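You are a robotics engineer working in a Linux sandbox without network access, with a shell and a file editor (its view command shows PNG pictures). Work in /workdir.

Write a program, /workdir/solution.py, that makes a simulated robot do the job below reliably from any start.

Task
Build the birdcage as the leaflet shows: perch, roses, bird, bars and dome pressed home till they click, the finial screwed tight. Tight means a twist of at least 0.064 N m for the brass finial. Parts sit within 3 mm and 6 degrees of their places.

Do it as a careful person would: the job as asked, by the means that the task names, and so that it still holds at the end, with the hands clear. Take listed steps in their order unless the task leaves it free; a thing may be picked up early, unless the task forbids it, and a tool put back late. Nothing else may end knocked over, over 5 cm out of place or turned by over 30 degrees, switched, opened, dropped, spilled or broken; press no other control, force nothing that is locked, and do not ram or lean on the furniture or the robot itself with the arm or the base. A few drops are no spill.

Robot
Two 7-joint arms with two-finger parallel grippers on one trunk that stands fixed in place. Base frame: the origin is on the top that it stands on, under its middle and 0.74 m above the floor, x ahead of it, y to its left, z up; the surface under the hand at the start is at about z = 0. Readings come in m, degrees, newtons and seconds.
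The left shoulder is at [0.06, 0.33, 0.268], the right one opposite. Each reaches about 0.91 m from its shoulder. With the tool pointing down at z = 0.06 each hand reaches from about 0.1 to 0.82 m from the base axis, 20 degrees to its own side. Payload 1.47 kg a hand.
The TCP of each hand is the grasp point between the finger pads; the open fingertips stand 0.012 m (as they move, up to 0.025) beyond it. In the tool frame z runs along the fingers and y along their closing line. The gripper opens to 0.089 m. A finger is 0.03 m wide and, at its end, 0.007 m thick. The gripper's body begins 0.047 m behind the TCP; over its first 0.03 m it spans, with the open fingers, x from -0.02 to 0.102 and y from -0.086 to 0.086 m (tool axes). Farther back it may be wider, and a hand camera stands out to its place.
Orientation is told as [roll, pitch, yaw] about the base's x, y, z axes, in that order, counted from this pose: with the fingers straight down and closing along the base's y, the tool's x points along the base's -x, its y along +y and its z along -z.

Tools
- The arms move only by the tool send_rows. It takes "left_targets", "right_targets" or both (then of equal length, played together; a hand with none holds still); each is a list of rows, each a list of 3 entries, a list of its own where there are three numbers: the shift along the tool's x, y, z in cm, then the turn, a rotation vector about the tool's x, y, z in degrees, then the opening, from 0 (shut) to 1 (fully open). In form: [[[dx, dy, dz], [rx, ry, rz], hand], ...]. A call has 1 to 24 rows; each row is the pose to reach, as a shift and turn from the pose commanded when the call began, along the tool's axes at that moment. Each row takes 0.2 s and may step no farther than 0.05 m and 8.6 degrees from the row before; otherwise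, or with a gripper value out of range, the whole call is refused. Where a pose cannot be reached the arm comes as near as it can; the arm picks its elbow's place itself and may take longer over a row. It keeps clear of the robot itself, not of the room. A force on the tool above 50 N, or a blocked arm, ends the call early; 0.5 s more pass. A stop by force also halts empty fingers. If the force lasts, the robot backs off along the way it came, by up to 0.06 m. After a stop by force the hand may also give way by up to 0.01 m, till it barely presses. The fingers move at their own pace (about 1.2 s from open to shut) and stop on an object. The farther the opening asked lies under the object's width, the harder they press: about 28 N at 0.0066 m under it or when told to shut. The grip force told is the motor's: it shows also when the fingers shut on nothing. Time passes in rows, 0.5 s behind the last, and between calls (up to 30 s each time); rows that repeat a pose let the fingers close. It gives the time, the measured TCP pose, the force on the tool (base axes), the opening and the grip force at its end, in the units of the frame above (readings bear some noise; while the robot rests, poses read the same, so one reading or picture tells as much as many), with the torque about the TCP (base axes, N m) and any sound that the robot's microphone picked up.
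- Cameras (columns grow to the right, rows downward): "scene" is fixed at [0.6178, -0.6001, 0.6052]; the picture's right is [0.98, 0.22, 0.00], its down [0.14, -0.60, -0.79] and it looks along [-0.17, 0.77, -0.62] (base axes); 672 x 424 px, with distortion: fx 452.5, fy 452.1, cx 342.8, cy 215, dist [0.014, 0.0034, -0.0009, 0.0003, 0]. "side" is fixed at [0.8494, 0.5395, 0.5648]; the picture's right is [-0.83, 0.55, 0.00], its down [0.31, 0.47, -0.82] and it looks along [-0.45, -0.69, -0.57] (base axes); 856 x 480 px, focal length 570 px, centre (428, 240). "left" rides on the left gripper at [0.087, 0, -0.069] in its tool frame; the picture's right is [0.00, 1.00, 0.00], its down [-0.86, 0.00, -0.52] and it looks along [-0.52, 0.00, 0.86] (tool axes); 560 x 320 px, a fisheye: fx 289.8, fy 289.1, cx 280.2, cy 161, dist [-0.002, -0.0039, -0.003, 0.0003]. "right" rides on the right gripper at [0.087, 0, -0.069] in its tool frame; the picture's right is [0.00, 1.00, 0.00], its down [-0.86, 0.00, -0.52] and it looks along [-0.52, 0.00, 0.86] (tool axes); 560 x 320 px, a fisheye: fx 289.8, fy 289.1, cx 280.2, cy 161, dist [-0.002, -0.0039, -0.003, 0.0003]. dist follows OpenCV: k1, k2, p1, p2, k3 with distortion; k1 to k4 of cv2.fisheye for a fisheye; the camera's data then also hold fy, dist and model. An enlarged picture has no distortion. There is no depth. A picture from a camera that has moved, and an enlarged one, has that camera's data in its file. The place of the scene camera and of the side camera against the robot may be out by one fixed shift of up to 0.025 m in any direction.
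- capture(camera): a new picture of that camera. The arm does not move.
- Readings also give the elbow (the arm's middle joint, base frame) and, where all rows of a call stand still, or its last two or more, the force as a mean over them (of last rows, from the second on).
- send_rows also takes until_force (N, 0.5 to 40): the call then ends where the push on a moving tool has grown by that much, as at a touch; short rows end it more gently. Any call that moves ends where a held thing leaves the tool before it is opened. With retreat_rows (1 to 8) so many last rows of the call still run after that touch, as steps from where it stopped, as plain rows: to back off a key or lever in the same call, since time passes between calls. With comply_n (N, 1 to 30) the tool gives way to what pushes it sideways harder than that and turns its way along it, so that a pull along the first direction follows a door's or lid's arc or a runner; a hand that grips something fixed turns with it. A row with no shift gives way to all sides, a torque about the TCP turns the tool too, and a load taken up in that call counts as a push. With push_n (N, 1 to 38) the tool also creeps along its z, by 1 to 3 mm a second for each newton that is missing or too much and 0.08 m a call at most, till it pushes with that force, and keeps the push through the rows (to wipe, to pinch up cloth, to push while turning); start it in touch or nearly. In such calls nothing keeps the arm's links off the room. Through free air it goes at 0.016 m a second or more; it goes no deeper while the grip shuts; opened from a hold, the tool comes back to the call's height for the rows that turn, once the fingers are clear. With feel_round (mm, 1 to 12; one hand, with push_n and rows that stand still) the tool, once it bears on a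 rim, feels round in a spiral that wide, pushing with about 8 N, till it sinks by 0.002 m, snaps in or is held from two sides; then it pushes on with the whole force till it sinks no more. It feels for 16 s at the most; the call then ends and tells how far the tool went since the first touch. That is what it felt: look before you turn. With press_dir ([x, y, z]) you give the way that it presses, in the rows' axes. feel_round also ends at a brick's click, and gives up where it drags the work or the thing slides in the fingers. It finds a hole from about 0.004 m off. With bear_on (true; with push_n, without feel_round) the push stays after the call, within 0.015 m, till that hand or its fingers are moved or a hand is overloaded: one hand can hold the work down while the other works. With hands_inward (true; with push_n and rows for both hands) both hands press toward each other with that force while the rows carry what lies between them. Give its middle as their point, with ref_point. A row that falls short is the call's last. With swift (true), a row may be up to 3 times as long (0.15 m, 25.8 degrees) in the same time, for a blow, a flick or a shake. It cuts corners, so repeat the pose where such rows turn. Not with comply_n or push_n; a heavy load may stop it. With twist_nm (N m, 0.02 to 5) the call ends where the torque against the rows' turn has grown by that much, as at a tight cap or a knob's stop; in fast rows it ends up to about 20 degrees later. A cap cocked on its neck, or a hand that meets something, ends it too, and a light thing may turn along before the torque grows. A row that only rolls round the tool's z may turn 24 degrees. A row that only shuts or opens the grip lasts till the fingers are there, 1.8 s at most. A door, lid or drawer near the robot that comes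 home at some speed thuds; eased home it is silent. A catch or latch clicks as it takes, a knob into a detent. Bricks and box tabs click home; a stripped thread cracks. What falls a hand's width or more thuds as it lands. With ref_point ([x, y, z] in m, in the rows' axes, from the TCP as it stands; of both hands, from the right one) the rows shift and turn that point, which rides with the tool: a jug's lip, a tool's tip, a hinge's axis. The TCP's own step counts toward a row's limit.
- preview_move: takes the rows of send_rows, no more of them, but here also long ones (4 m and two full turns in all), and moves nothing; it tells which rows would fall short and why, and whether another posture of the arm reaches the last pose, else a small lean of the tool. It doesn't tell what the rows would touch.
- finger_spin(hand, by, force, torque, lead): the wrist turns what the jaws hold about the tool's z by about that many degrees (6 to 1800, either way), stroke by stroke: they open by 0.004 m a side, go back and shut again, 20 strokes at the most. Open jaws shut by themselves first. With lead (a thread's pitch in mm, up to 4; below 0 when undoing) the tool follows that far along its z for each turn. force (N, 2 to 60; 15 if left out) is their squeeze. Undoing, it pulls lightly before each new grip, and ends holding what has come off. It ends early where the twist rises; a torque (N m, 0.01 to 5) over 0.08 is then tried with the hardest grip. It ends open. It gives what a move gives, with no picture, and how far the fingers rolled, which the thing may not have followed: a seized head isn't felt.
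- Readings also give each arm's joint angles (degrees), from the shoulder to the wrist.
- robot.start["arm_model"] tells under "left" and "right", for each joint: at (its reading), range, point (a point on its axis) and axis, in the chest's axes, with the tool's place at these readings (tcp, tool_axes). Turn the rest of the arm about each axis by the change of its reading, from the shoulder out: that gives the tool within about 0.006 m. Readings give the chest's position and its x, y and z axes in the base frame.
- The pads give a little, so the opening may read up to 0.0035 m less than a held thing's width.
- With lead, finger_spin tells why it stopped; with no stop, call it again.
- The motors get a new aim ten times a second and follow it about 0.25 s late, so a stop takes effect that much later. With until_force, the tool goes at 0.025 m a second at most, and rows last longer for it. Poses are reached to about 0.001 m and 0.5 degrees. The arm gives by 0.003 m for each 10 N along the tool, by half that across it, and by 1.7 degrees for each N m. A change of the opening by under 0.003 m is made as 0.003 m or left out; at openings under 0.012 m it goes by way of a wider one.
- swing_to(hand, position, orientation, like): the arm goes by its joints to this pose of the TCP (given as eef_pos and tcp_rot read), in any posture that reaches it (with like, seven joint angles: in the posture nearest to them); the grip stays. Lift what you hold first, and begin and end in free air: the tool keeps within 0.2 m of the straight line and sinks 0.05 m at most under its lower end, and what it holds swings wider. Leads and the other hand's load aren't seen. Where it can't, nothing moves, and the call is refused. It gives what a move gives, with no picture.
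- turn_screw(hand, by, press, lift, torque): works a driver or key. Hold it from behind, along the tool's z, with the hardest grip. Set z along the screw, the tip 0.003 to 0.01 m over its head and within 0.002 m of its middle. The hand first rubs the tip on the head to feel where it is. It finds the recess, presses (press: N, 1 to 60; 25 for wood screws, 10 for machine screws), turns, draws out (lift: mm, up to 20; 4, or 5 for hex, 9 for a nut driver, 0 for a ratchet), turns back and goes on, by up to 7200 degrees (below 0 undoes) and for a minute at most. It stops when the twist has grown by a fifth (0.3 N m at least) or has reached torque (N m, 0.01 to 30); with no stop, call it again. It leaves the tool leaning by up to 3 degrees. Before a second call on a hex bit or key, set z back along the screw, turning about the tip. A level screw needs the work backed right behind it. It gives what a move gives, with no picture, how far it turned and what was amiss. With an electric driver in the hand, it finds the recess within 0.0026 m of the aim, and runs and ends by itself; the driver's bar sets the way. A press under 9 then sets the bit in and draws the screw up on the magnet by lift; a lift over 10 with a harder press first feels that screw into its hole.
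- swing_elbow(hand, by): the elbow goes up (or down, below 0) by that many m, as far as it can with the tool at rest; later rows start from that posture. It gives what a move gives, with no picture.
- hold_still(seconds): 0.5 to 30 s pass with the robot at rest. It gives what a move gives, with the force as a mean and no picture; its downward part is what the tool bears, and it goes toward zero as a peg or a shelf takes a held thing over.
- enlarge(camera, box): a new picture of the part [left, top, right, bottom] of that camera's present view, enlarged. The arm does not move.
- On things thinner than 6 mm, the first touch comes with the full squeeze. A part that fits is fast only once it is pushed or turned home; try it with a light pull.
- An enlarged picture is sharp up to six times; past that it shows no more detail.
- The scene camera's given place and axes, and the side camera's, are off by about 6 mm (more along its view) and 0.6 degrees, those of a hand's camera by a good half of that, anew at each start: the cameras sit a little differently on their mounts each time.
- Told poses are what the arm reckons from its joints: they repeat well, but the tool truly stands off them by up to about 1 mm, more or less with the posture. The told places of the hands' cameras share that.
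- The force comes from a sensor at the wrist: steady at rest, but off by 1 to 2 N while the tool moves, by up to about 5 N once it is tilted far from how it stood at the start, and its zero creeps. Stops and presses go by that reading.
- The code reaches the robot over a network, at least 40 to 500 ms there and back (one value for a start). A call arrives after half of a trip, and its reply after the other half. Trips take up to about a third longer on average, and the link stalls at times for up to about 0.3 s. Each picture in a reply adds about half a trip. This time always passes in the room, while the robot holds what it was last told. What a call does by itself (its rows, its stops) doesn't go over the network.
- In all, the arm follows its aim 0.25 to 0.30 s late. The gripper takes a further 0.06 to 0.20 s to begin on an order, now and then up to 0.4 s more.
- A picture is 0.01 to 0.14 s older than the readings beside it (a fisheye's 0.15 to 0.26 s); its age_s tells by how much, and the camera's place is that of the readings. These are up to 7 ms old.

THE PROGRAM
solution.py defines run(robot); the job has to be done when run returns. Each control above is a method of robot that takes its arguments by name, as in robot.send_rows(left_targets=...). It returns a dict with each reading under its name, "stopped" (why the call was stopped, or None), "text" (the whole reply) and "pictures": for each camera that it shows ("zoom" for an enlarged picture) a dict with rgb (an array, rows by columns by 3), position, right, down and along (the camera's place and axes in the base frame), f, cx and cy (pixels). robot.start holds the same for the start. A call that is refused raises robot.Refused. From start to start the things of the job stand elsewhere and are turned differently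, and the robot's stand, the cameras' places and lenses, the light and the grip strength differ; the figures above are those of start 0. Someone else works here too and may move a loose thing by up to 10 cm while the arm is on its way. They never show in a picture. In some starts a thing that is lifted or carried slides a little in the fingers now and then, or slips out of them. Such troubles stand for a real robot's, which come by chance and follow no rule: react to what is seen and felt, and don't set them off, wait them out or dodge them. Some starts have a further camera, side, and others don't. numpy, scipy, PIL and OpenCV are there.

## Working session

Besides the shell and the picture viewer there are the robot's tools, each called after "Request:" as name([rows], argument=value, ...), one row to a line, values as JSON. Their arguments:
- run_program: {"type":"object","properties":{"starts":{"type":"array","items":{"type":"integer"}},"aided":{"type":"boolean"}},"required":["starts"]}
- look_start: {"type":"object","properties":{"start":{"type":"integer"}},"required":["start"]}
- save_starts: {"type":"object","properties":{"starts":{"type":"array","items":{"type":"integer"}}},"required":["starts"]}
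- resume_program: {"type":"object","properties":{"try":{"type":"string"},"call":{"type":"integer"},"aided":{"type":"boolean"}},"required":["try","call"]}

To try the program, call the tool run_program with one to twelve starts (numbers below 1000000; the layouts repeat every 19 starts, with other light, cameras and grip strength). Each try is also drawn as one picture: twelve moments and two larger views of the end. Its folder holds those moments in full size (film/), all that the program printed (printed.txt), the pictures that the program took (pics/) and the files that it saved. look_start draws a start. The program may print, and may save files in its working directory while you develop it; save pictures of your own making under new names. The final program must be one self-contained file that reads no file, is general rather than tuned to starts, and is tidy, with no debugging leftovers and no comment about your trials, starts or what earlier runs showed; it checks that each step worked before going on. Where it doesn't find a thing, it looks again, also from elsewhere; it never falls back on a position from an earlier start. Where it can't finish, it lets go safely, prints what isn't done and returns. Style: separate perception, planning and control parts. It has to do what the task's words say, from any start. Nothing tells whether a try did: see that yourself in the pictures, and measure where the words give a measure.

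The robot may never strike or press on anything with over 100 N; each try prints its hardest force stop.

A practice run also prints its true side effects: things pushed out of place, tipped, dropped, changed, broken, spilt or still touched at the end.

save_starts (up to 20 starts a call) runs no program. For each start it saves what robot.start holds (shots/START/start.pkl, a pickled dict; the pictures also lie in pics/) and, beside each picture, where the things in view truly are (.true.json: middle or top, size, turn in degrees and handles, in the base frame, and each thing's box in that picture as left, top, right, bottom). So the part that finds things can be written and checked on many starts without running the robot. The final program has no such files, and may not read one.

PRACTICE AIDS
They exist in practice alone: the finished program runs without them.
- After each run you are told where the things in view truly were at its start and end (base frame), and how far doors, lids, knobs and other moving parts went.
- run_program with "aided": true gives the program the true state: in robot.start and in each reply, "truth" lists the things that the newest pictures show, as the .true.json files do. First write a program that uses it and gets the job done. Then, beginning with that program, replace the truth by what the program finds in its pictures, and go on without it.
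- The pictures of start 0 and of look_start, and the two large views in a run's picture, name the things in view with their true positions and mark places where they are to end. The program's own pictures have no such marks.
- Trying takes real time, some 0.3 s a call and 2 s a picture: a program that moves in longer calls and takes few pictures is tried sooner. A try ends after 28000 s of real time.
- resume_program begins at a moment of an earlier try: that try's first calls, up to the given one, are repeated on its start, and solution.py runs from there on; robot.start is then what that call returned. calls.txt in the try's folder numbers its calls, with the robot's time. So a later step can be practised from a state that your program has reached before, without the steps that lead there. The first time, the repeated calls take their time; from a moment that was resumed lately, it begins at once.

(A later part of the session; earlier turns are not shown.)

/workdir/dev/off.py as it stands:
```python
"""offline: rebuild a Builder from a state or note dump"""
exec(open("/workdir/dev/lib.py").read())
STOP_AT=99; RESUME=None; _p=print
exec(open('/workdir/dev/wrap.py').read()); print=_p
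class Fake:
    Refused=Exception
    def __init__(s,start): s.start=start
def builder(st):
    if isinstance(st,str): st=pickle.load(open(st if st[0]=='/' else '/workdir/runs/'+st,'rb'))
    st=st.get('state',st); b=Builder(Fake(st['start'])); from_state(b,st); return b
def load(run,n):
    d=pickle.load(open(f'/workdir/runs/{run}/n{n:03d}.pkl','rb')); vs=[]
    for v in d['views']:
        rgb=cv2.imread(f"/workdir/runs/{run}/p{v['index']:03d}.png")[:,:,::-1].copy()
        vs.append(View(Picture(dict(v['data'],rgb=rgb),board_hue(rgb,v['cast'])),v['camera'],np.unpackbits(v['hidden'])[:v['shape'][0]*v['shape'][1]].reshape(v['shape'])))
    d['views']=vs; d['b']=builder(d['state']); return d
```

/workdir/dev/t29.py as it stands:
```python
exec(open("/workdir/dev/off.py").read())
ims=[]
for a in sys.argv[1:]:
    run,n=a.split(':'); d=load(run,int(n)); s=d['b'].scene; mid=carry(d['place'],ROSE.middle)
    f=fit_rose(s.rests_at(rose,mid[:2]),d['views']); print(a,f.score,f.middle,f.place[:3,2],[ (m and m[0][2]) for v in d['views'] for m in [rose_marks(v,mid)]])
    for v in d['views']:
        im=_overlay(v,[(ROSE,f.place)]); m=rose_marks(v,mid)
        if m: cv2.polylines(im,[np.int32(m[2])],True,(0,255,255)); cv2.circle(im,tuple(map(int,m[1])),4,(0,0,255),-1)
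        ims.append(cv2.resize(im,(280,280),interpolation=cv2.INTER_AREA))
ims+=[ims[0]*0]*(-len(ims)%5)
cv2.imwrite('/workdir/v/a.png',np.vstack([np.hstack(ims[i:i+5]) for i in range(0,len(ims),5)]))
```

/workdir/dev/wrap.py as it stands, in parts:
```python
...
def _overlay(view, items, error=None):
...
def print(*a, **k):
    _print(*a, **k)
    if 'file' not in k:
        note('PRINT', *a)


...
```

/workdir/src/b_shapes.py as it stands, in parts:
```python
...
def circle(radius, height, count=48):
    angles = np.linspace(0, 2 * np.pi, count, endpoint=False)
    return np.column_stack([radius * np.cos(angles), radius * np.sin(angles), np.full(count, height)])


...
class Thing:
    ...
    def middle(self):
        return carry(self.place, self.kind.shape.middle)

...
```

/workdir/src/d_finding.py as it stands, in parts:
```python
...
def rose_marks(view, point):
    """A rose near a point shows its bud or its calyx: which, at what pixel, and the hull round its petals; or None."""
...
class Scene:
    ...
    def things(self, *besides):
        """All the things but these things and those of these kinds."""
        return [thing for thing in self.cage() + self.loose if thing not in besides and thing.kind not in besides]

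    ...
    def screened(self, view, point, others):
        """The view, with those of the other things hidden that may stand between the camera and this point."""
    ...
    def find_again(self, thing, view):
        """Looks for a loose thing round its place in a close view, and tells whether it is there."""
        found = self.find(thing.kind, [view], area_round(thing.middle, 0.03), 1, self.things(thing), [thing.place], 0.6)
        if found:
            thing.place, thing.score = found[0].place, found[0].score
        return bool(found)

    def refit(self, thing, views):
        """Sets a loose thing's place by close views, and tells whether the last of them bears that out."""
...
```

Request:
run_program(starts=[49,38,39,41,44,46,47,51])

```text
start 49: the program ran to its end; ended at 929 s after 605 calls; force stops 0; side effects: none; picture: runs/028_start49/film.png
truly, at the start (base frame, m): green cage ring middle [0.475, -0.205, 0.024], turned 90.0 degrees; turned perch middle [0.264, -0.098, 0.008], turned -8.0 degrees; china bluebird middle [0.541, 0.19, 0.021], turned 91.0 degrees; mauve paper rose middle [0.553, 0.056, 0.022], turned -163.0 degrees; mauve paper rose middle [0.385, 0.098, 0.022], turned -106.0 degrees; cage bar middle [0.345, -0.125, 0.076], turned 90.0 degrees; cage bar middle [0.345, -0.17, 0.076], turned 90.0 degrees; cage bar middle [0.345, -0.215, 0.076], turned 90.0 degrees; cage bar middle [0.345, -0.26, 0.076], turned 90.0 degrees; cage bar middle [0.345, 0.125, 0.076], turned 90.0 degrees; cage bar middle [0.345, 0.17, 0.076], turned 90.0 degrees; cage bar middle [0.345, 0.215, 0.076], turned 90.0 degrees; cage bar middle [0.345, 0.26, 0.076], turned 90.0 degrees; wire dome middle [0.46, 0.205, 0.05], turned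 90.0 degrees; brass finial middle [0.547, 0.259, 0.025], turned 11.0 degrees; green cage plinth middle [0.38, 0.0, 0.02], turned 90.0 degrees
truly, at the end (base frame, m): green cage ring middle [0.475, -0.205, 0.024], turned 90.0 degrees; turned perch middle [0.38, 0.0, 0.043], turned 83.0 degrees; china bluebird middle [0.541, 0.19, 0.021], turned 91.0 degrees; mauve paper rose middle [0.553, 0.056, 0.022], turned -163.0 degrees; mauve paper rose middle [0.385, 0.098, 0.022], turned -106.0 degrees; cage bar middle [0.345, -0.125, 0.076], turned 90.0 degrees; cage bar middle [0.345, -0.17, 0.076], turned 90.0 degrees; cage bar middle [0.345, -0.215, 0.076], turned 90.0 degrees; cage bar middle [0.345, -0.26, 0.076], turned 90.0 degrees; cage bar middle [0.345, 0.125, 0.076], turned 90.0 degrees; cage bar middle [0.345, 0.17, 0.076], turned 90.0 degrees; cage bar middle [0.345, 0.215, 0.076], turned 90.0 degrees; cage bar middle [0.345, 0.26, 0.076], turned 90.0 degrees; wire dome middle [0.46, 0.205, 0.05], turned 90.0 degrees; brass finial middle [0.547, 0.259, 0.025], turned 11.0 degrees
The perch is not where it was seen.
The perch is not where it was seen.
The rose is not where it was seen.
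The rose is not where it was seen.
The rose is not where it was seen.
The rose is not where it was seen.
The rose is not where it was seen.
The rose is not where it was seen.
The rose is not where it was seen.
The rose is not where it was seen.
The rose is not where it was seen.
Not fitted: rose, rose, bird, bar, bar, bar, bar, bar, bar, bar, bar, ring, dome, finial.
built 1 time 929 cpu 259

start 38: the program ran to its end; ended at 631 s after 396 calls; force stops 0; side effects: none; picture: runs/028_start38/film.png
truly, at the start (base frame, m): green cage ring middle [0.475, -0.205, 0.024], turned 90.0 degrees; turned perch middle [0.535, -0.073, 0.019], turned 60.0 degrees; china bluebird middle [0.547, 0.015, 0.021], turned 158.0 degrees; mauve paper rose middle [0.404, -0.096, 0.022], turned -78.0 degrees; mauve paper rose middle [0.299, 0.14, 0.022], turned 21.0 degrees; cage bar middle [0.345, -0.125, 0.076], turned 90.0 degrees; cage bar middle [0.345, -0.17, 0.076], turned 90.0 degrees; cage bar middle [0.345, -0.215, 0.076], turned 90.0 degrees; cage bar middle [0.345, -0.26, 0.076], turned 90.0 degrees; cage bar middle [0.345, 0.125, 0.076], turned 90.0 degrees; cage bar middle [0.345, 0.17, 0.076], turned 90.0 degrees; cage bar middle [0.345, 0.215, 0.076], turned 90.0 degrees; cage bar middle [0.345, 0.26, 0.076], turned 90.0 degrees; wire dome middle [0.46, 0.205, 0.05], turned 90.0 degrees; brass finial middle [0.546, 0.258, 0.025], turned 126.0 degrees; green cage plinth middle [0.38, 0.0, 0.02], turned 90.0 degrees
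truly, at the end (base frame, m): green cage ring middle [0.475, -0.205, 0.024], turned 90.0 degrees; turned perch middle [0.38, 0.0, 0.043], turned -4.0 degrees; china bluebird middle [0.38, 0.003, 0.079], turned 91.0 degrees; mauve paper rose middle [0.4, -0.021, 0.03], turned 177.0 degrees; mauve paper rose middle [0.399, 0.021, 0.03], turned 38.0 degrees; cage bar middle [0.345, -0.125, 0.076], turned 90.0 degrees; cage bar middle [0.345, -0.17, 0.076], turned 90.0 degrees; cage bar middle [0.345, -0.215, 0.076], turned 90.0 degrees; cage bar middle [0.345, -0.26, 0.076], turned 90.0 degrees; cage bar middle [0.345, 0.125, 0.076], turned 90.0 degrees; cage bar middle [0.345, 0.17, 0.076], turned 90.0 degrees; cage bar middle [0.345, 0.215, 0.076], turned 90.0 degrees; cage bar middle [0.345, 0.26, 0.076], turned 90.0 degrees; wire dome middle [0.46, 0.205, 0.05], turned 90.0 degrees; brass finial middle [0.546, 0.258, 0.025], turned 126.0 degrees; green cage plinth middle [0.38, 0.0, 0.02], turned 90.0 degrees
The plinth is not to be seen.
The fingers did not close on the rose.
The fingers did not close on the rose.
built 4 time 631 cpu 111

start 39: the program ran to its end; ended at 956 s after 566 calls; force stops 0; side effects: none; picture: runs/028_start39/film.png
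truly, at the start (base frame, m): green cage ring middle [0.475, -0.205, 0.024], turned 90.0 degrees; turned perch middle [0.444, -0.12, 0.019], turned -160.0 degrees; china bluebird middle [0.61, -0.075, 0.01], turned 97.0 degrees; mauve paper rose middle [0.478, -0.004, 0.022], turned -131.0 degrees; mauve paper rose middle [0.539, 0.012, 0.022], turned -63.0 degrees; cage bar middle [0.345, -0.125, 0.076], turned 90.0 degrees; cage bar middle [0.345, -0.17, 0.076], turned 90.0 degrees; cage bar middle [0.345, -0.215, 0.076], turned 90.0 degrees; cage bar middle [0.345, -0.26, 0.076], turned 90.0 degrees; cage bar middle [0.345, 0.125, 0.076], turned 90.0 degrees; cage bar middle [0.345, 0.17, 0.076], turned 90.0 degrees; cage bar middle [0.345, 0.215, 0.076], turned 90.0 degrees; cage bar middle [0.345, 0.26, 0.076], turned 90.0 degrees; wire dome middle [0.445, 0.162, 0.05], turned 3.0 degrees; brass finial middle [0.446, 0.342, 0.014], turned 35.0 degrees; green cage plinth middle [0.38, 0.0, 0.02], turned 90.0 degrees
truly, at the end (base frame, m): green cage ring middle [0.475, -0.205, 0.024], turned 90.0 degrees; turned perch middle [0.38, 0.0, 0.043], turned -23.0 degrees; china bluebird middle [0.61, -0.075, 0.01], turned 97.0 degrees; mauve paper rose middle [0.451, -0.062, 0.022], turned -28.0 degrees; mauve paper rose middle [0.534, -0.002, 0.021], turned -78.0 degrees; cage bar middle [0.345, -0.125, 0.076], turned 90.0 degrees; cage bar middle [0.345, -0.17, 0.076], turned 90.0 degrees; cage bar middle [0.345, -0.215, 0.076], turned 90.0 degrees; cage bar middle [0.345, -0.26, 0.076], turned 90.0 degrees; cage bar middle [0.345, 0.125, 0.076], turned 90.0 degrees; cage bar middle [0.345, 0.17, 0.076], turned 90.0 degrees; cage bar middle [0.345, 0.215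, 0.076], turned 90.0 degrees; cage bar middle [0.345, 0.26, 0.076], turned 90.0 degrees; wire dome middle [0.445, 0.162, 0.05], turned 3.0 degrees; brass finial middle [0.446, 0.342, 0.014], turned 35.0 degrees
The rose slipped out of the fingers.
The rose slipped out of the fingers.
The rose is not where it was seen.
The rose is not where it was seen.
The rose is not where it was seen.
The rose is not where it was seen.
The rose is not where it was seen.
The rose is not where it was seen.
There is no room to take the rose.
Not fitted: rose, rose, bird, bar, bar, bar, bar, bar, bar, bar, bar, ring, dome, finial.
built 1 time 955 cpu 185

start 41: the program ran to its end; ended at 479 s after 284 calls; force stops 0; side effects: none; picture: runs/028_start41/film.png
truly, at the start (base frame, m): green cage ring middle [0.475, -0.205, 0.024], turned 90.0 degrees; turned perch middle [0.475, -0.08, 0.019], turned -11.0 degrees; china bluebird middle [0.293, 0.053, 0.021], turned 93.0 degrees; mauve paper rose middle [0.549, 0.083, 0.022], turned 100.0 degrees; mauve paper rose middle [0.298, 0.171, 0.022], turned -153.0 degrees; cage bar middle [0.345, -0.125, 0.076], turned 90.0 degrees; cage bar middle [0.345, -0.17, 0.076], turned 90.0 degrees; cage bar middle [0.345, -0.215, 0.076], turned 90.0 degrees; cage bar middle [0.345, -0.26, 0.076], turned 90.0 degrees; cage bar middle [0.345, 0.125, 0.076], turned 90.0 degrees; cage bar middle [0.345, 0.17, 0.076], turned 90.0 degrees; cage bar middle [0.345, 0.215, 0.076], turned 90.0 degrees; cage bar middle [0.345, 0.26, 0.076], turned 90.0 degrees; wire dome middle [0.46, 0.205, 0.05], turned 90.0 degrees; brass finial middle [0.513, 0.354, 0.014], turned -92.0 degrees; green cage plinth middle [0.38, 0.0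, 0.02], turned 90.0 degrees
truly, at the end (base frame, m): green cage ring middle [0.475, -0.205, 0.024], turned 90.0 degrees; turned perch middle [0.378, 0.0, 0.043], turned 142.0 degrees; china bluebird middle [0.378, 0.002, 0.079], turned 91.0 degrees; mauve paper rose middle [0.399, -0.022, 0.03], turned 148.0 degrees; mauve paper rose middle [0.399, 0.021, 0.03], turned -121.0 degrees; cage bar middle [0.345, -0.125, 0.076], turned 90.0 degrees; cage bar middle [0.345, -0.17, 0.076], turned 90.0 degrees; cage bar middle [0.345, -0.215, 0.076], turned 90.0 degrees; cage bar middle [0.345, -0.26, 0.076], turned 90.0 degrees; cage bar middle [0.345, 0.125, 0.076], turned 90.0 degrees; cage bar middle [0.345, 0.17, 0.076], turned 90.0 degrees; cage bar middle [0.345, 0.215, 0.076], turned 90.0 degrees; cage bar middle [0.345, 0.26, 0.076], turned 90.0 degrees; wire dome middle [0.46, 0.205, 0.05], turned 90.0 degrees; brass finial middle [0.513, 0.354, 0.014], turned -92.0 degrees; green cage plinth middle [0.378, 0.0, 0.02], turned 90.0 degrees
built 4 time 479 cpu 75

start 44: the program ran to its end; ended at 417 s after 251 calls; force stops 0; side effects: none; picture: runs/028_start44/film.png
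truly, at the start (base frame, m): green cage ring middle [0.475, -0.205, 0.024], turned 90.0 degrees; turned perch middle [0.357, 0.088, 0.019], turned -169.0 degrees; china bluebird middle [0.546, -0.008, 0.021], turned -59.0 degrees; mauve paper rose middle [0.525, 0.054, 0.026], turned 90.0 degrees; mauve paper rose middle [0.305, 0.179, 0.022], turned 136.0 degrees; cage bar middle [0.345, -0.125, 0.076], turned 90.0 degrees; cage bar middle [0.345, -0.17, 0.076], turned 90.0 degrees; cage bar middle [0.345, -0.215, 0.076], turned 90.0 degrees; cage bar middle [0.345, -0.26, 0.076], turned 90.0 degrees; cage bar middle [0.345, 0.125, 0.076], turned 90.0 degrees; cage bar middle [0.345, 0.17, 0.076], turned 90.0 degrees; cage bar middle [0.345, 0.215, 0.076], turned 90.0 degrees; cage bar middle [0.345, 0.26, 0.076], turned 90.0 degrees; wire dome middle [0.491, 0.185, 0.05], turned 90.0 degrees; brass finial middle [0.48, 0.314, 0.025], turned -163.0 degrees; green cage plinth middle [0.38, 0.0, 0.02], turned 90.0 degrees
truly, at the end (base frame, m): green cage ring middle [0.475, -0.205, 0.024], turned 90.0 degrees; turned perch middle [0.357, 0.088, 0.019], turned -169.0 degrees; china bluebird middle [0.546, -0.008, 0.021], turned -59.0 degrees; mauve paper rose middle [0.525, 0.054, 0.026], turned 90.0 degrees; mauve paper rose middle [0.305, 0.179, 0.022], turned 136.0 degrees; cage bar middle [0.345, -0.125, 0.076], turned 90.0 degrees; cage bar middle [0.345, -0.17, 0.076], turned 90.0 degrees; cage bar middle [0.345, -0.215, 0.076], turned 90.0 degrees; cage bar middle [0.345, -0.26, 0.076], turned 90.0 degrees; cage bar middle [0.345, 0.125, 0.076], turned 90.0 degrees; cage bar middle [0.345, 0.17, 0.076], turned 90.0 degrees; cage bar middle [0.345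, 0.215, 0.076], turned 90.0 degrees; cage bar middle [0.345, 0.26, 0.076], turned 90.0 degrees; wire dome middle [0.491, 0.185, 0.05], turned 90.0 degrees; brass finial middle [0.48, 0.314, 0.025], turned -163.0 degrees
There is no room to take the perch.
There is no room to take the perch.
There is no room to take the perch.
There is no room to take the perch.
There is no room to take the perch.
There is no room to take the perch.
There is no room to take the perch.
There is no room to take the perch.
There is no room to take the perch.
Not fitted: perch, rose, rose, bird, bar, bar, bar, bar, bar, bar, bar, bar, ring, dome, finial.
built 0 time 417 cpu 171

start 46: the program ran to its end; ended at 748 s after 462 calls; force stops 0; side effects: none; picture: runs/028_start46/film.png
truly, at the start (base frame, m): green cage ring middle [0.475, -0.205, 0.024], turned 90.0 degrees; turned perch middle [0.485, -0.027, 0.019], turned 33.0 degrees; china bluebird middle [0.547, 0.062, 0.021], turned 69.0 degrees; mauve paper rose middle [0.482, -0.077, 0.022], turned -178.0 degrees; mauve paper rose middle [0.296, 0.186, 0.022], turned 6.0 degrees; cage bar middle [0.345, -0.125, 0.076], turned 90.0 degrees; cage bar middle [0.345, -0.17, 0.076], turned 90.0 degrees; cage bar middle [0.345, -0.215, 0.076], turned 90.0 degrees; cage bar middle [0.345, -0.26, 0.076], turned 90.0 degrees; cage bar middle [0.345, 0.125, 0.076], turned 90.0 degrees; cage bar middle [0.345, 0.17, 0.076], turned 90.0 degrees; cage bar middle [0.345, 0.215, 0.076], turned 90.0 degrees; cage bar middle [0.345, 0.26, 0.076], turned 90.0 degrees; wire dome middle [0.51, 0.193, 0.05], turned 90.0 degrees; brass finial middle [0.444, 0.345, 0.014], turned -6.0 degrees; green cage plinth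 middle [0.38, 0.0, 0.02], turned 90.0 degrees
truly, at the end (base frame, m): green cage ring middle [0.475, -0.205, 0.024], turned 90.0 degrees; turned perch middle [0.38, -0.001, 0.043], turned 21.0 degrees; china bluebird middle [0.379, 0.002, 0.079], turned 92.0 degrees; mauve paper rose middle [0.4, -0.022, 0.03], turned 137.0 degrees; mauve paper rose middle [0.399, 0.02, 0.03], turned 53.0 degrees; cage bar middle [0.345, -0.125, 0.076], turned 90.0 degrees; cage bar middle [0.345, -0.17, 0.076], turned 90.0 degrees; cage bar middle [0.345, -0.215, 0.076], turned 90.0 degrees; cage bar middle [0.345, -0.26, 0.076], turned 90.0 degrees; cage bar middle [0.345, 0.125, 0.076], turned 90.0 degrees; cage bar middle [0.345, 0.17, 0.076], turned 90.0 degrees; cage bar middle [0.345, 0.215, 0.076], turned 90.0 degrees; cage bar middle [0.345, 0.26, 0.076], turned 90.0 degrees; wire dome middle [0.51, 0.193, 0.05], turned 90.0 degrees; brass finial middle [0.444, 0.345, 0.014], turned -6.0 degrees; green cage plinth middle [0.38, -0.001, 0.02], turned 90.0 degrees
The perch did not find its seat.
The perch slipped out of the fingers.
No rose is to be seen.
built 4 time 748 cpu 111

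start 47: the program ran to its end; ended at 686 s after 391 calls; force stops 0; side effects: none; picture: runs/028_start47/film.png
truly, at the start (base frame, m): green cage ring middle [0.475, -0.205, 0.024], turned 90.0 degrees; turned perch middle [0.557, -0.09, 0.019], turned -147.0 degrees; china bluebird middle [0.487, 0.0, 0.021], turned 56.0 degrees; mauve paper rose middle [0.49, -0.105, 0.022], turned 33.0 degrees; mauve paper rose middle [0.3, 0.211, 0.022], turned -140.0 degrees; cage bar middle [0.345, -0.125, 0.076], turned 90.0 degrees; cage bar middle [0.345, -0.17, 0.076], turned 90.0 degrees; cage bar middle [0.345, -0.215, 0.076], turned 90.0 degrees; cage bar middle [0.345, -0.26, 0.076], turned 90.0 degrees; cage bar middle [0.345, 0.125, 0.076], turned 90.0 degrees; cage bar middle [0.345, 0.17, 0.076], turned 90.0 degrees; cage bar middle [0.345, 0.215, 0.076], turned 90.0 degrees; cage bar middle [0.345, 0.26, 0.076], turned 90.0 degrees; wire dome middle [0.495, 0.207, 0.05], turned -157.0 degrees; brass finial middle [0.263, 0.301, 0.014], turned -122.0 degrees; green cage plinth middle [0.38, 0.0, 0.02], turned 90.0 degrees
truly, at the end (base frame, m): green cage ring middle [0.475, -0.205, 0.024], turned 90.0 degrees; turned perch middle [0.379, 0.0, 0.043], turned -150.0 degrees; china bluebird middle [0.379, 0.003, 0.079], turned 90.0 degrees; mauve paper rose middle [0.398, 0.021, 0.03], turned 8.0 degrees; mauve paper rose middle [0.4, -0.02, 0.03], turned -170.0 degrees; cage bar middle [0.345, -0.125, 0.076], turned 90.0 degrees; cage bar middle [0.345, -0.17, 0.076], turned 90.0 degrees; cage bar middle [0.345, -0.215, 0.076], turned 90.0 degrees; cage bar middle [0.345, -0.26, 0.076], turned 90.0 degrees; cage bar middle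 [0.345, 0.125, 0.076], turned 90.0 degrees; cage bar middle [0.345, 0.17, 0.076], turned 90.0 degrees; cage bar middle [0.345, 0.215, 0.076], turned 90.0 degrees; cage bar middle [0.345, 0.26, 0.076], turned 90.0 degrees; wire dome middle [0.495, 0.207, 0.05], turned -157.0 degrees; brass finial middle [0.263, 0.301, 0.014], turned -122.0 degrees; green cage plinth middle [0.379, 0.0, 0.02], turned 90.0 degrees
The rose slipped out of the fingers.
The rose is not where it was seen.
built 4 time 686 cpu 170

start 51: the program ran to its end; ended at 593 s after 299 calls; force stops 0; side effects: none; picture: runs/028_start51/film.png
truly, at the start (base frame, m): green cage ring middle [0.475, -0.205, 0.024], turned 90.0 degrees; turned perch middle [0.409, -0.091, 0.019], turned 162.0 degrees; china bluebird middle [0.547, -0.03, 0.021], turned -13.0 degrees; mauve paper rose middle [0.472, -0.107, 0.022], turned -126.0 degrees; mauve paper rose middle [0.299, 0.181, 0.022], turned -161.0 degrees; cage bar middle [0.345, -0.125, 0.076], turned 90.0 degrees; cage bar middle [0.345, -0.17, 0.076], turned 90.0 degrees; cage bar middle [0.345, -0.215, 0.076], turned 90.0 degrees; cage bar middle [0.345, -0.26, 0.076], turned 90.0 degrees; cage bar middle [0.345, 0.125, 0.076], turned 90.0 degrees; cage bar middle [0.345, 0.17, 0.076], turned 90.0 degrees; cage bar middle [0.345, 0.215, 0.076], turned 90.0 degrees; cage bar middle [0.345, 0.26, 0.076], turned 90.0 degrees; wire dome middle [0.43, 0.203, 0.05], turned -62.0 degrees; brass finial middle [0.266, 0.291, 0.014], turned -179.0 degrees; green cage plinth middle [0.38, 0.0, 0.02], turned 90.0 degrees
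truly, at the end (base frame, m): green cage ring middle [0.475, -0.205, 0.024], turned 90.0 degrees; turned perch middle [0.38, 0.001, 0.043], turned 20.0 degrees; china bluebird middle [0.38, 0.004, 0.079], turned 90.0 degrees; mauve paper rose middle [0.4, -0.021, 0.03], turned 137.0 degrees; mauve paper rose middle [0.4, 0.022, 0.03], turned -114.0 degrees; cage bar middle [0.345, -0.125, 0.076], turned 90.0 degrees; cage bar middle [0.345, -0.17, 0.076], turned 90.0 degrees; cage bar middle [0.345, -0.215, 0.076], turned 90.0 degrees; cage bar middle [0.345, -0.26, 0.076], turned 90.0 degrees; cage bar middle [0.345, 0.125, 0.076], turned 90.0 degrees; cage bar middle [0.345, 0.17, 0.076], turned 90.0 degrees; cage bar middle [0.345, 0.215, 0.076], turned 90.0 degrees; cage bar middle [0.345, 0.26, 0.076], turned 90.0 degrees; wire dome middle [0.43, 0.203, 0.05], turned -62.0 degrees; brass finial middle [0.266, 0.291, 0.014], turned -179.0 degrees; green cage plinth middle [0.38, 0.001, 0.02], turned 90.0 degrees
built 4 time 592 cpu 66
```

```bash
cd /workdir; W=150 ./L 028_start49 | grep -v ' press \| step ' | head -50; grep -A22 "survey \[" runs/028_start49/log.txt | grep "rose\|perch" | head -12
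```

```text
 43 45.9 5 calibrate right 0.9908364 [ 0.3806 -0.0002 0.028 ] [-0.89 2.64 1.54 -0.06 -0.19 -0.08] [001]
 55 66.3 6 calibrate left 0.9905397 [ 0.3798 -0.0004 0.028 ] [ 1.78 1.74 -3.49 -0.01 0.09 -0.18] [002]
 55 66.3 24 survey [003]
 60 97.7 29 inspect perch True 0.7232 [ 0.2633 -0.0971 0.0095] [-0.0168 0.9944 -0.1043] [004]
 60 97.7 33 pick right 79 False [ 0.2753 -0.0949 0.0293] [-0.0484 -0.105 -0.9933] 0.063
 65 110.3 33 inspect perch True 0.7232 [ 0.2644 -0.0977 0.0083] [-0.0409 0.9978 -0.0524] [005]
 65 110.3 37 pick left 79 False [ 0.2708 -0.0963 0.0306] [ 0.2122 -0.0425 -0.9763] 0.063
 72 126.9 37 inspect perch False 0.7232 [ 0.2644 -0.0977 0.0083] [-0.0409 0.9978 -0.0524] [006]
 72 126.9 37 PRINT The perch is not where it was seen.
 106 157.2 57 survey [007]
 110 184.4 62 inspect perch True 0.7446 [ 0.2634 -0.0971 0.0097] [-0.0134 0.9936 -0.1123] [008]
 110 184.4 65 pick right 79 False [ 0.2753 -0.0947 0.0294] [-0.0487 -0.1129 -0.9924] 0.063
 115 196.3 66 inspect perch True 0.7446 [ 0.2643 -0.0977 0.0083] [-0.0413 0.9978 -0.0519] [009]
 115 196.3 70 pick left 79 False [ 0.2707 -0.0962 0.0306] [ 0.2121 -0.042 -0.9763] 0.063
 122 213.1 70 inspect perch False 0.7446 [ 0.2643 -0.0977 0.0083] [-0.0413 0.9978 -0.0519] [010]
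 122 213.1 70 PRINT The perch is not where it was seen.
 156 243.3 89 survey [011]
 162 274.3 94 inspect perch True 0.7495 [ 0.2635 -0.0984 0.0088] [-0.069 0.9975 -0.0127] [012]
 162 274.3 98 pick left 79 False [ 0.2699 -0.0976 0.0311] [ 0.2107 0.0021 -0.9775] 0.063
 167 287.3 98 inspect perch True 0.7495 [ 0.2637 -0.0984 0.0083] [-0.0501 0.9973 -0.0538] [013]
 171 295.0 98 grasp 0 0.0512 27.5 [ 1.4 -0.4 1.1]
 181 316.8 100 inspect perch True 0.742 [0.4605 0.1023 0.0206] [ 0.9939 -0.0169 -0.109 ] [014]
 181 316.8 100 pick left 4 False [0.4426 0.1026 0.0417] [-0.109 0.001 -0.994] 0.03
 185 324.4 100 inspect perch True 0.742 [0.4608 0.1024 0.0204] [ 0.9948 -0.0134 -0.101 ] [015]
 189 331.6 100 grasp 0 0.0175 28.5 [ 0.2 -0.2 0.4]
 197 344.7 102 handover 0.6752737 [ 0.53 -0.11 1.79 0.28 2.76 -0.48] [016]
 201 352.2 102 grasp 0 0.0127 27.5 [-0.3 -0.5 -0.3]
 215 377.0 103 gauge perch 0.6947455 [ 1.46 -0.54 -0.68 0.92 0.3 0.47] [ 0.0188 -0.0531 0.0113 0.0002 0.0001 0.0001] [017]
 222 390.0 104 sight 0.98705006 [ 1.19 -3.53 -0.17 0.04 -0.08 -0.56] [018]
 222 390.0 104 ready
 224 394.7 104 peck [0. 0. 0.] 6.431 [ 0.3 -0.1 0.1] [ 0.47 -0.74 3.57]
 236 407.7 104 send_rows None ['heard: snap'] 
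 237 410.2 104 pressed True [-0.2348 -0.6897 -0.1305]
 244 423.2 106 inspect rose True 0.7664 [0.55 0.0538 0.027 ] [0. 0. 1.] [019]
 247 427.4 107 inspect rose True 0.7664 [0.5525 0.0552 0.0215] [0. 0. 1.] [020]
 247 427.4 107 pick left 1 True [0.5525 0.0552 0.0466] [ 0. 0. -1.] 0.0437
 251 432.7 107 inspect rose False 0.7664 [0.5525 0.0552 0.0215] [0. 0. 1.] [021]
 251 432.7 107 PRINT The rose is not where it was seen.
 284 463.4 125 survey [022]
 289 488.7 127 inspect rose True 0.7694 [0.55 0.0539 0.027 ] [0. 0. 1.] [023]
 292 492.9 127 inspect rose True 0.7694 [0.5527 0.0554 0.021 ] [0. 0. 1.] [024]
 292 492.9 127 pick left 1 True [0.5527 0.0554 0.0461] [ 0. 0. -1.] 0.0437
 296 498.4 128 inspect rose False 0.7694 [0.5527 0.0554 0.021 ] [0. 0. 1.] [025]
 296 498.4 128 PRINT The rose is not where it was seen.
 328 526.2 145 survey [026]
 333 552.7 148 inspect rose True 0.7598 [0.5504 0.0538 0.0271] [0. 0. 1.] [027]
 336 556.9 148 inspect rose True 0.7598 [0.5527 0.0552 0.0217] [0. 0. 1.] [028]
 336 556.9 148 pick left 1 True [0.5527 0.0552 0.0468] [ 0. 0. -1.] 0.0437
 340 562.4 148 inspect rose False 0.7598 [0.5527 0.0552 0.0217] [0. 0. 1.] [029]
 340 562.4 148 PRINT The rose is not where it was seen.
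        rose 0.70 [385.8  97.2  25.9] [0. 0. 1.]
        rose 0.65 [552.5  55.8  23. ] [0. 0. 1.]
        perch 0.69 [264.3 -95.5   9.7] [-0.06  0.99 -0.11]
        rose 0.65 [552.8  55.6  22.7] [0. 0. 1.]
        rose 0.59 [386.5  96.7  26. ] [0. 0. 1.]
        perch 0.56 [264.5 -95.6   9.4] [-0.07  0.99 -0.1 ]
        rose 0.73 [385.9  96.8  22. ] [0. 0. 1.]
        rose 0.69 [552.3  56.2  22.5] [0. 0. 1.]
        perch 0.68 [264.1 -95.9   8.4] [-0.04  1.   -0.04]
        perch 0.00 [379.7   1.2  43.5] [ 0. -0.  1.]
        rose 0.70 [552.2  55.6  23.1] [0. 0. 1.]
        rose 0.68 [385.5  97.2  26. ] [0. 0. 1.]
```

```bash
cd /workdir && python3 dev/t29.py 028_start49:21; cp v/a.png v/b.png; python3 - <<'E'
import cv2,numpy as np
a=cv2.imread('/workdir/v/b.png'); b=cv2.imread('/workdir/runs/028_start49/n006_inspect.jpg'); b=cv2.resize(b,(1400,int(1400*b.shape[0]/b.shape[1])))
cv2.imwrite('/workdir/v/a.png',np.vstack([a,b]))
E
```

```text
028_start49:21 0.6894500063740282 [0.5523 0.0552 0.022 ] [0. 0. 1.] [np.float64(0.0085), np.float64(0.0085), np.float64(0.0085)]
```

View /workdir/v/a.png

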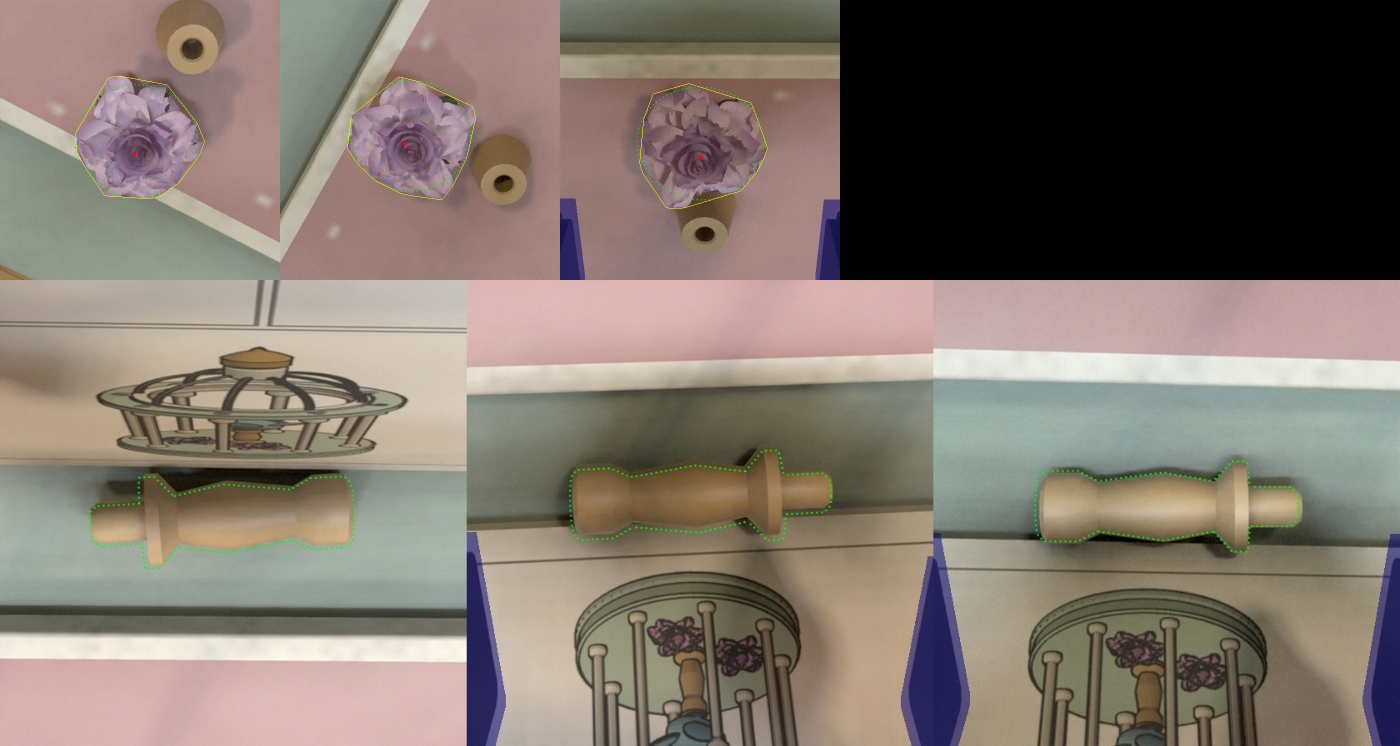

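```bash
cd /workdir && cat > dev/t30.py <<'E'
exec(open("/workdir/dev/off.py").read())
ims=[]
for a in sys.argv[1:]:
    run,n=a.split(':'); d=load(run,int(n)); s=d['b'].scene
    t=min(s.loose,key=lambda t:np.abs(t.place-d['place']).max())
    vs=[s.screened(v,t.middle,s.things(t)) for v in d['views'][-3:]]
    print(a,t.kind.name,t.middle,[(o.kind.name,o.middle.round(3),round(o.score,2)) for o in s.things(t) if np.linalg.norm(o.middle-t.middle)<0.06])
    if len(vs)>1: print(s.refit(t,d['views']))
    else: print(s.find_again(t,d['views'][0]))
    print(t.middle,t.place[:3,2].round(2),t.score)
    for v in vs:
        im=_overlay(v,[(t.kind.shape,t.place)]); m=t.kind is rose and rose_marks(v,t.middle)
        if m: cv2.polylines(im,[np.int32(m[2])],True,(0,255,255)); cv2.circle(im,tuple(map(int,m[1])),4,(0,0,255),-1)
        ims.append(cv2.resize(im,(280,280),interpolation=cv2.INTER_AREA))
ims+=[ims[0]*0]*(-len(ims)%5)
cv2.imwrite('/workdir/v/a.png',np.vstack([np.hstack(ims[i:i+5]) for i in range(0,len(ims),5)]))
E
for r in 39 47; do grep "inspect rose False" runs/028_start$r/log.txt | cut -c1-120; done;  python3 dev/t30.py 028_start49:21 $(for r in 39 47; do grep "inspect rose False" runs/028_start$r/log.txt | head -3| sed "s/.*\[0*\([0-9]*\)\]$/028_start$r:\1/"; done)
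```

```text
 259  457.5    74 inspect rose False 0.6597 [ 0.5333 -0.0025  0.0206] [0.2487 0.6005 0.76  ] [023]
 311  542.7    94 inspect rose False 0.6588 [ 0.5335 -0.0025  0.0208] [0.2487 0.6005 0.76  ] [029]
 355  619.2   113 inspect rose False 0.7336 [ 0.5338 -0.0016  0.0199] [0.1682 0.6278 0.76  ] [033]
 408  704.3   132 inspect rose False 0.6624 [ 0.5335 -0.0025  0.0207] [0.2487 0.6005 0.76  ] [039]
 460  790.7   150 inspect rose False 0.6762 [ 0.5336 -0.0024  0.0209] [0.2487 0.6005 0.76  ] [045]
 512  873.9   167 inspect rose False 0.6584 [ 0.5335 -0.0024  0.0212] [0.2487 0.6005 0.76  ] [051]
 248  456.3   130 inspect rose False 0.674 [ 0.5405 -0.0703  0.021 ] [0.5157 0.3957 0.76  ] [022]
028_start49:21 rose [0.5525 0.0552 0.0215] [('stand', array([0.525, 0.056, 0.018]), np.float64(0.49))]
False
[0.5525 0.0552 0.0215] [0. 0. 1.] 0.7663802690936681
028_start39:23 rose [ 0.5333 -0.0025  0.0206] [('stand', array([0.523, 0.055, 0.018]), np.float64(0.46)), ('stand', array([ 0.524, -0.016,  0.018]), np.float64(0.4))]
False
[ 0.5333 -0.0025  0.0206] [0.25 0.6  0.76] 0.6596812263381153
028_start39:29 rose [ 0.5335 -0.0025  0.0208] [('stand', array([0.524, 0.054, 0.018]), np.float64(0.44)), ('stand', array([ 0.524, -0.015,  0.018]), np.float64(0.39))]
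False
[ 0.5335 -0.0025  0.0208] [0.25 0.6  0.76] 0.6587659792152278
028_start39:33 rose [ 0.5338 -0.0016  0.0199] [('stand', array([ 0.524, -0.015,  0.018]), np.float64(0.4)), ('stand', array([0.524, 0.054, 0.018]), np.float64(0.39))]
False
[ 0.5338 -0.0016  0.0199] [0.17 0.63 0.76] 0.7336003964238029
028_start47:22 rose [ 0.5405 -0.0703  0.021 ] [('stand', array([ 0.526, -0.086,  0.018]), np.float64(0.42)), ('stand', array([ 0.525, -0.014,  0.018]), np.float64(0.4))]
False
[ 0.5405 -0.0703  0.021 ] [0.52 0.4  0.76] 0.6740001080118965
```

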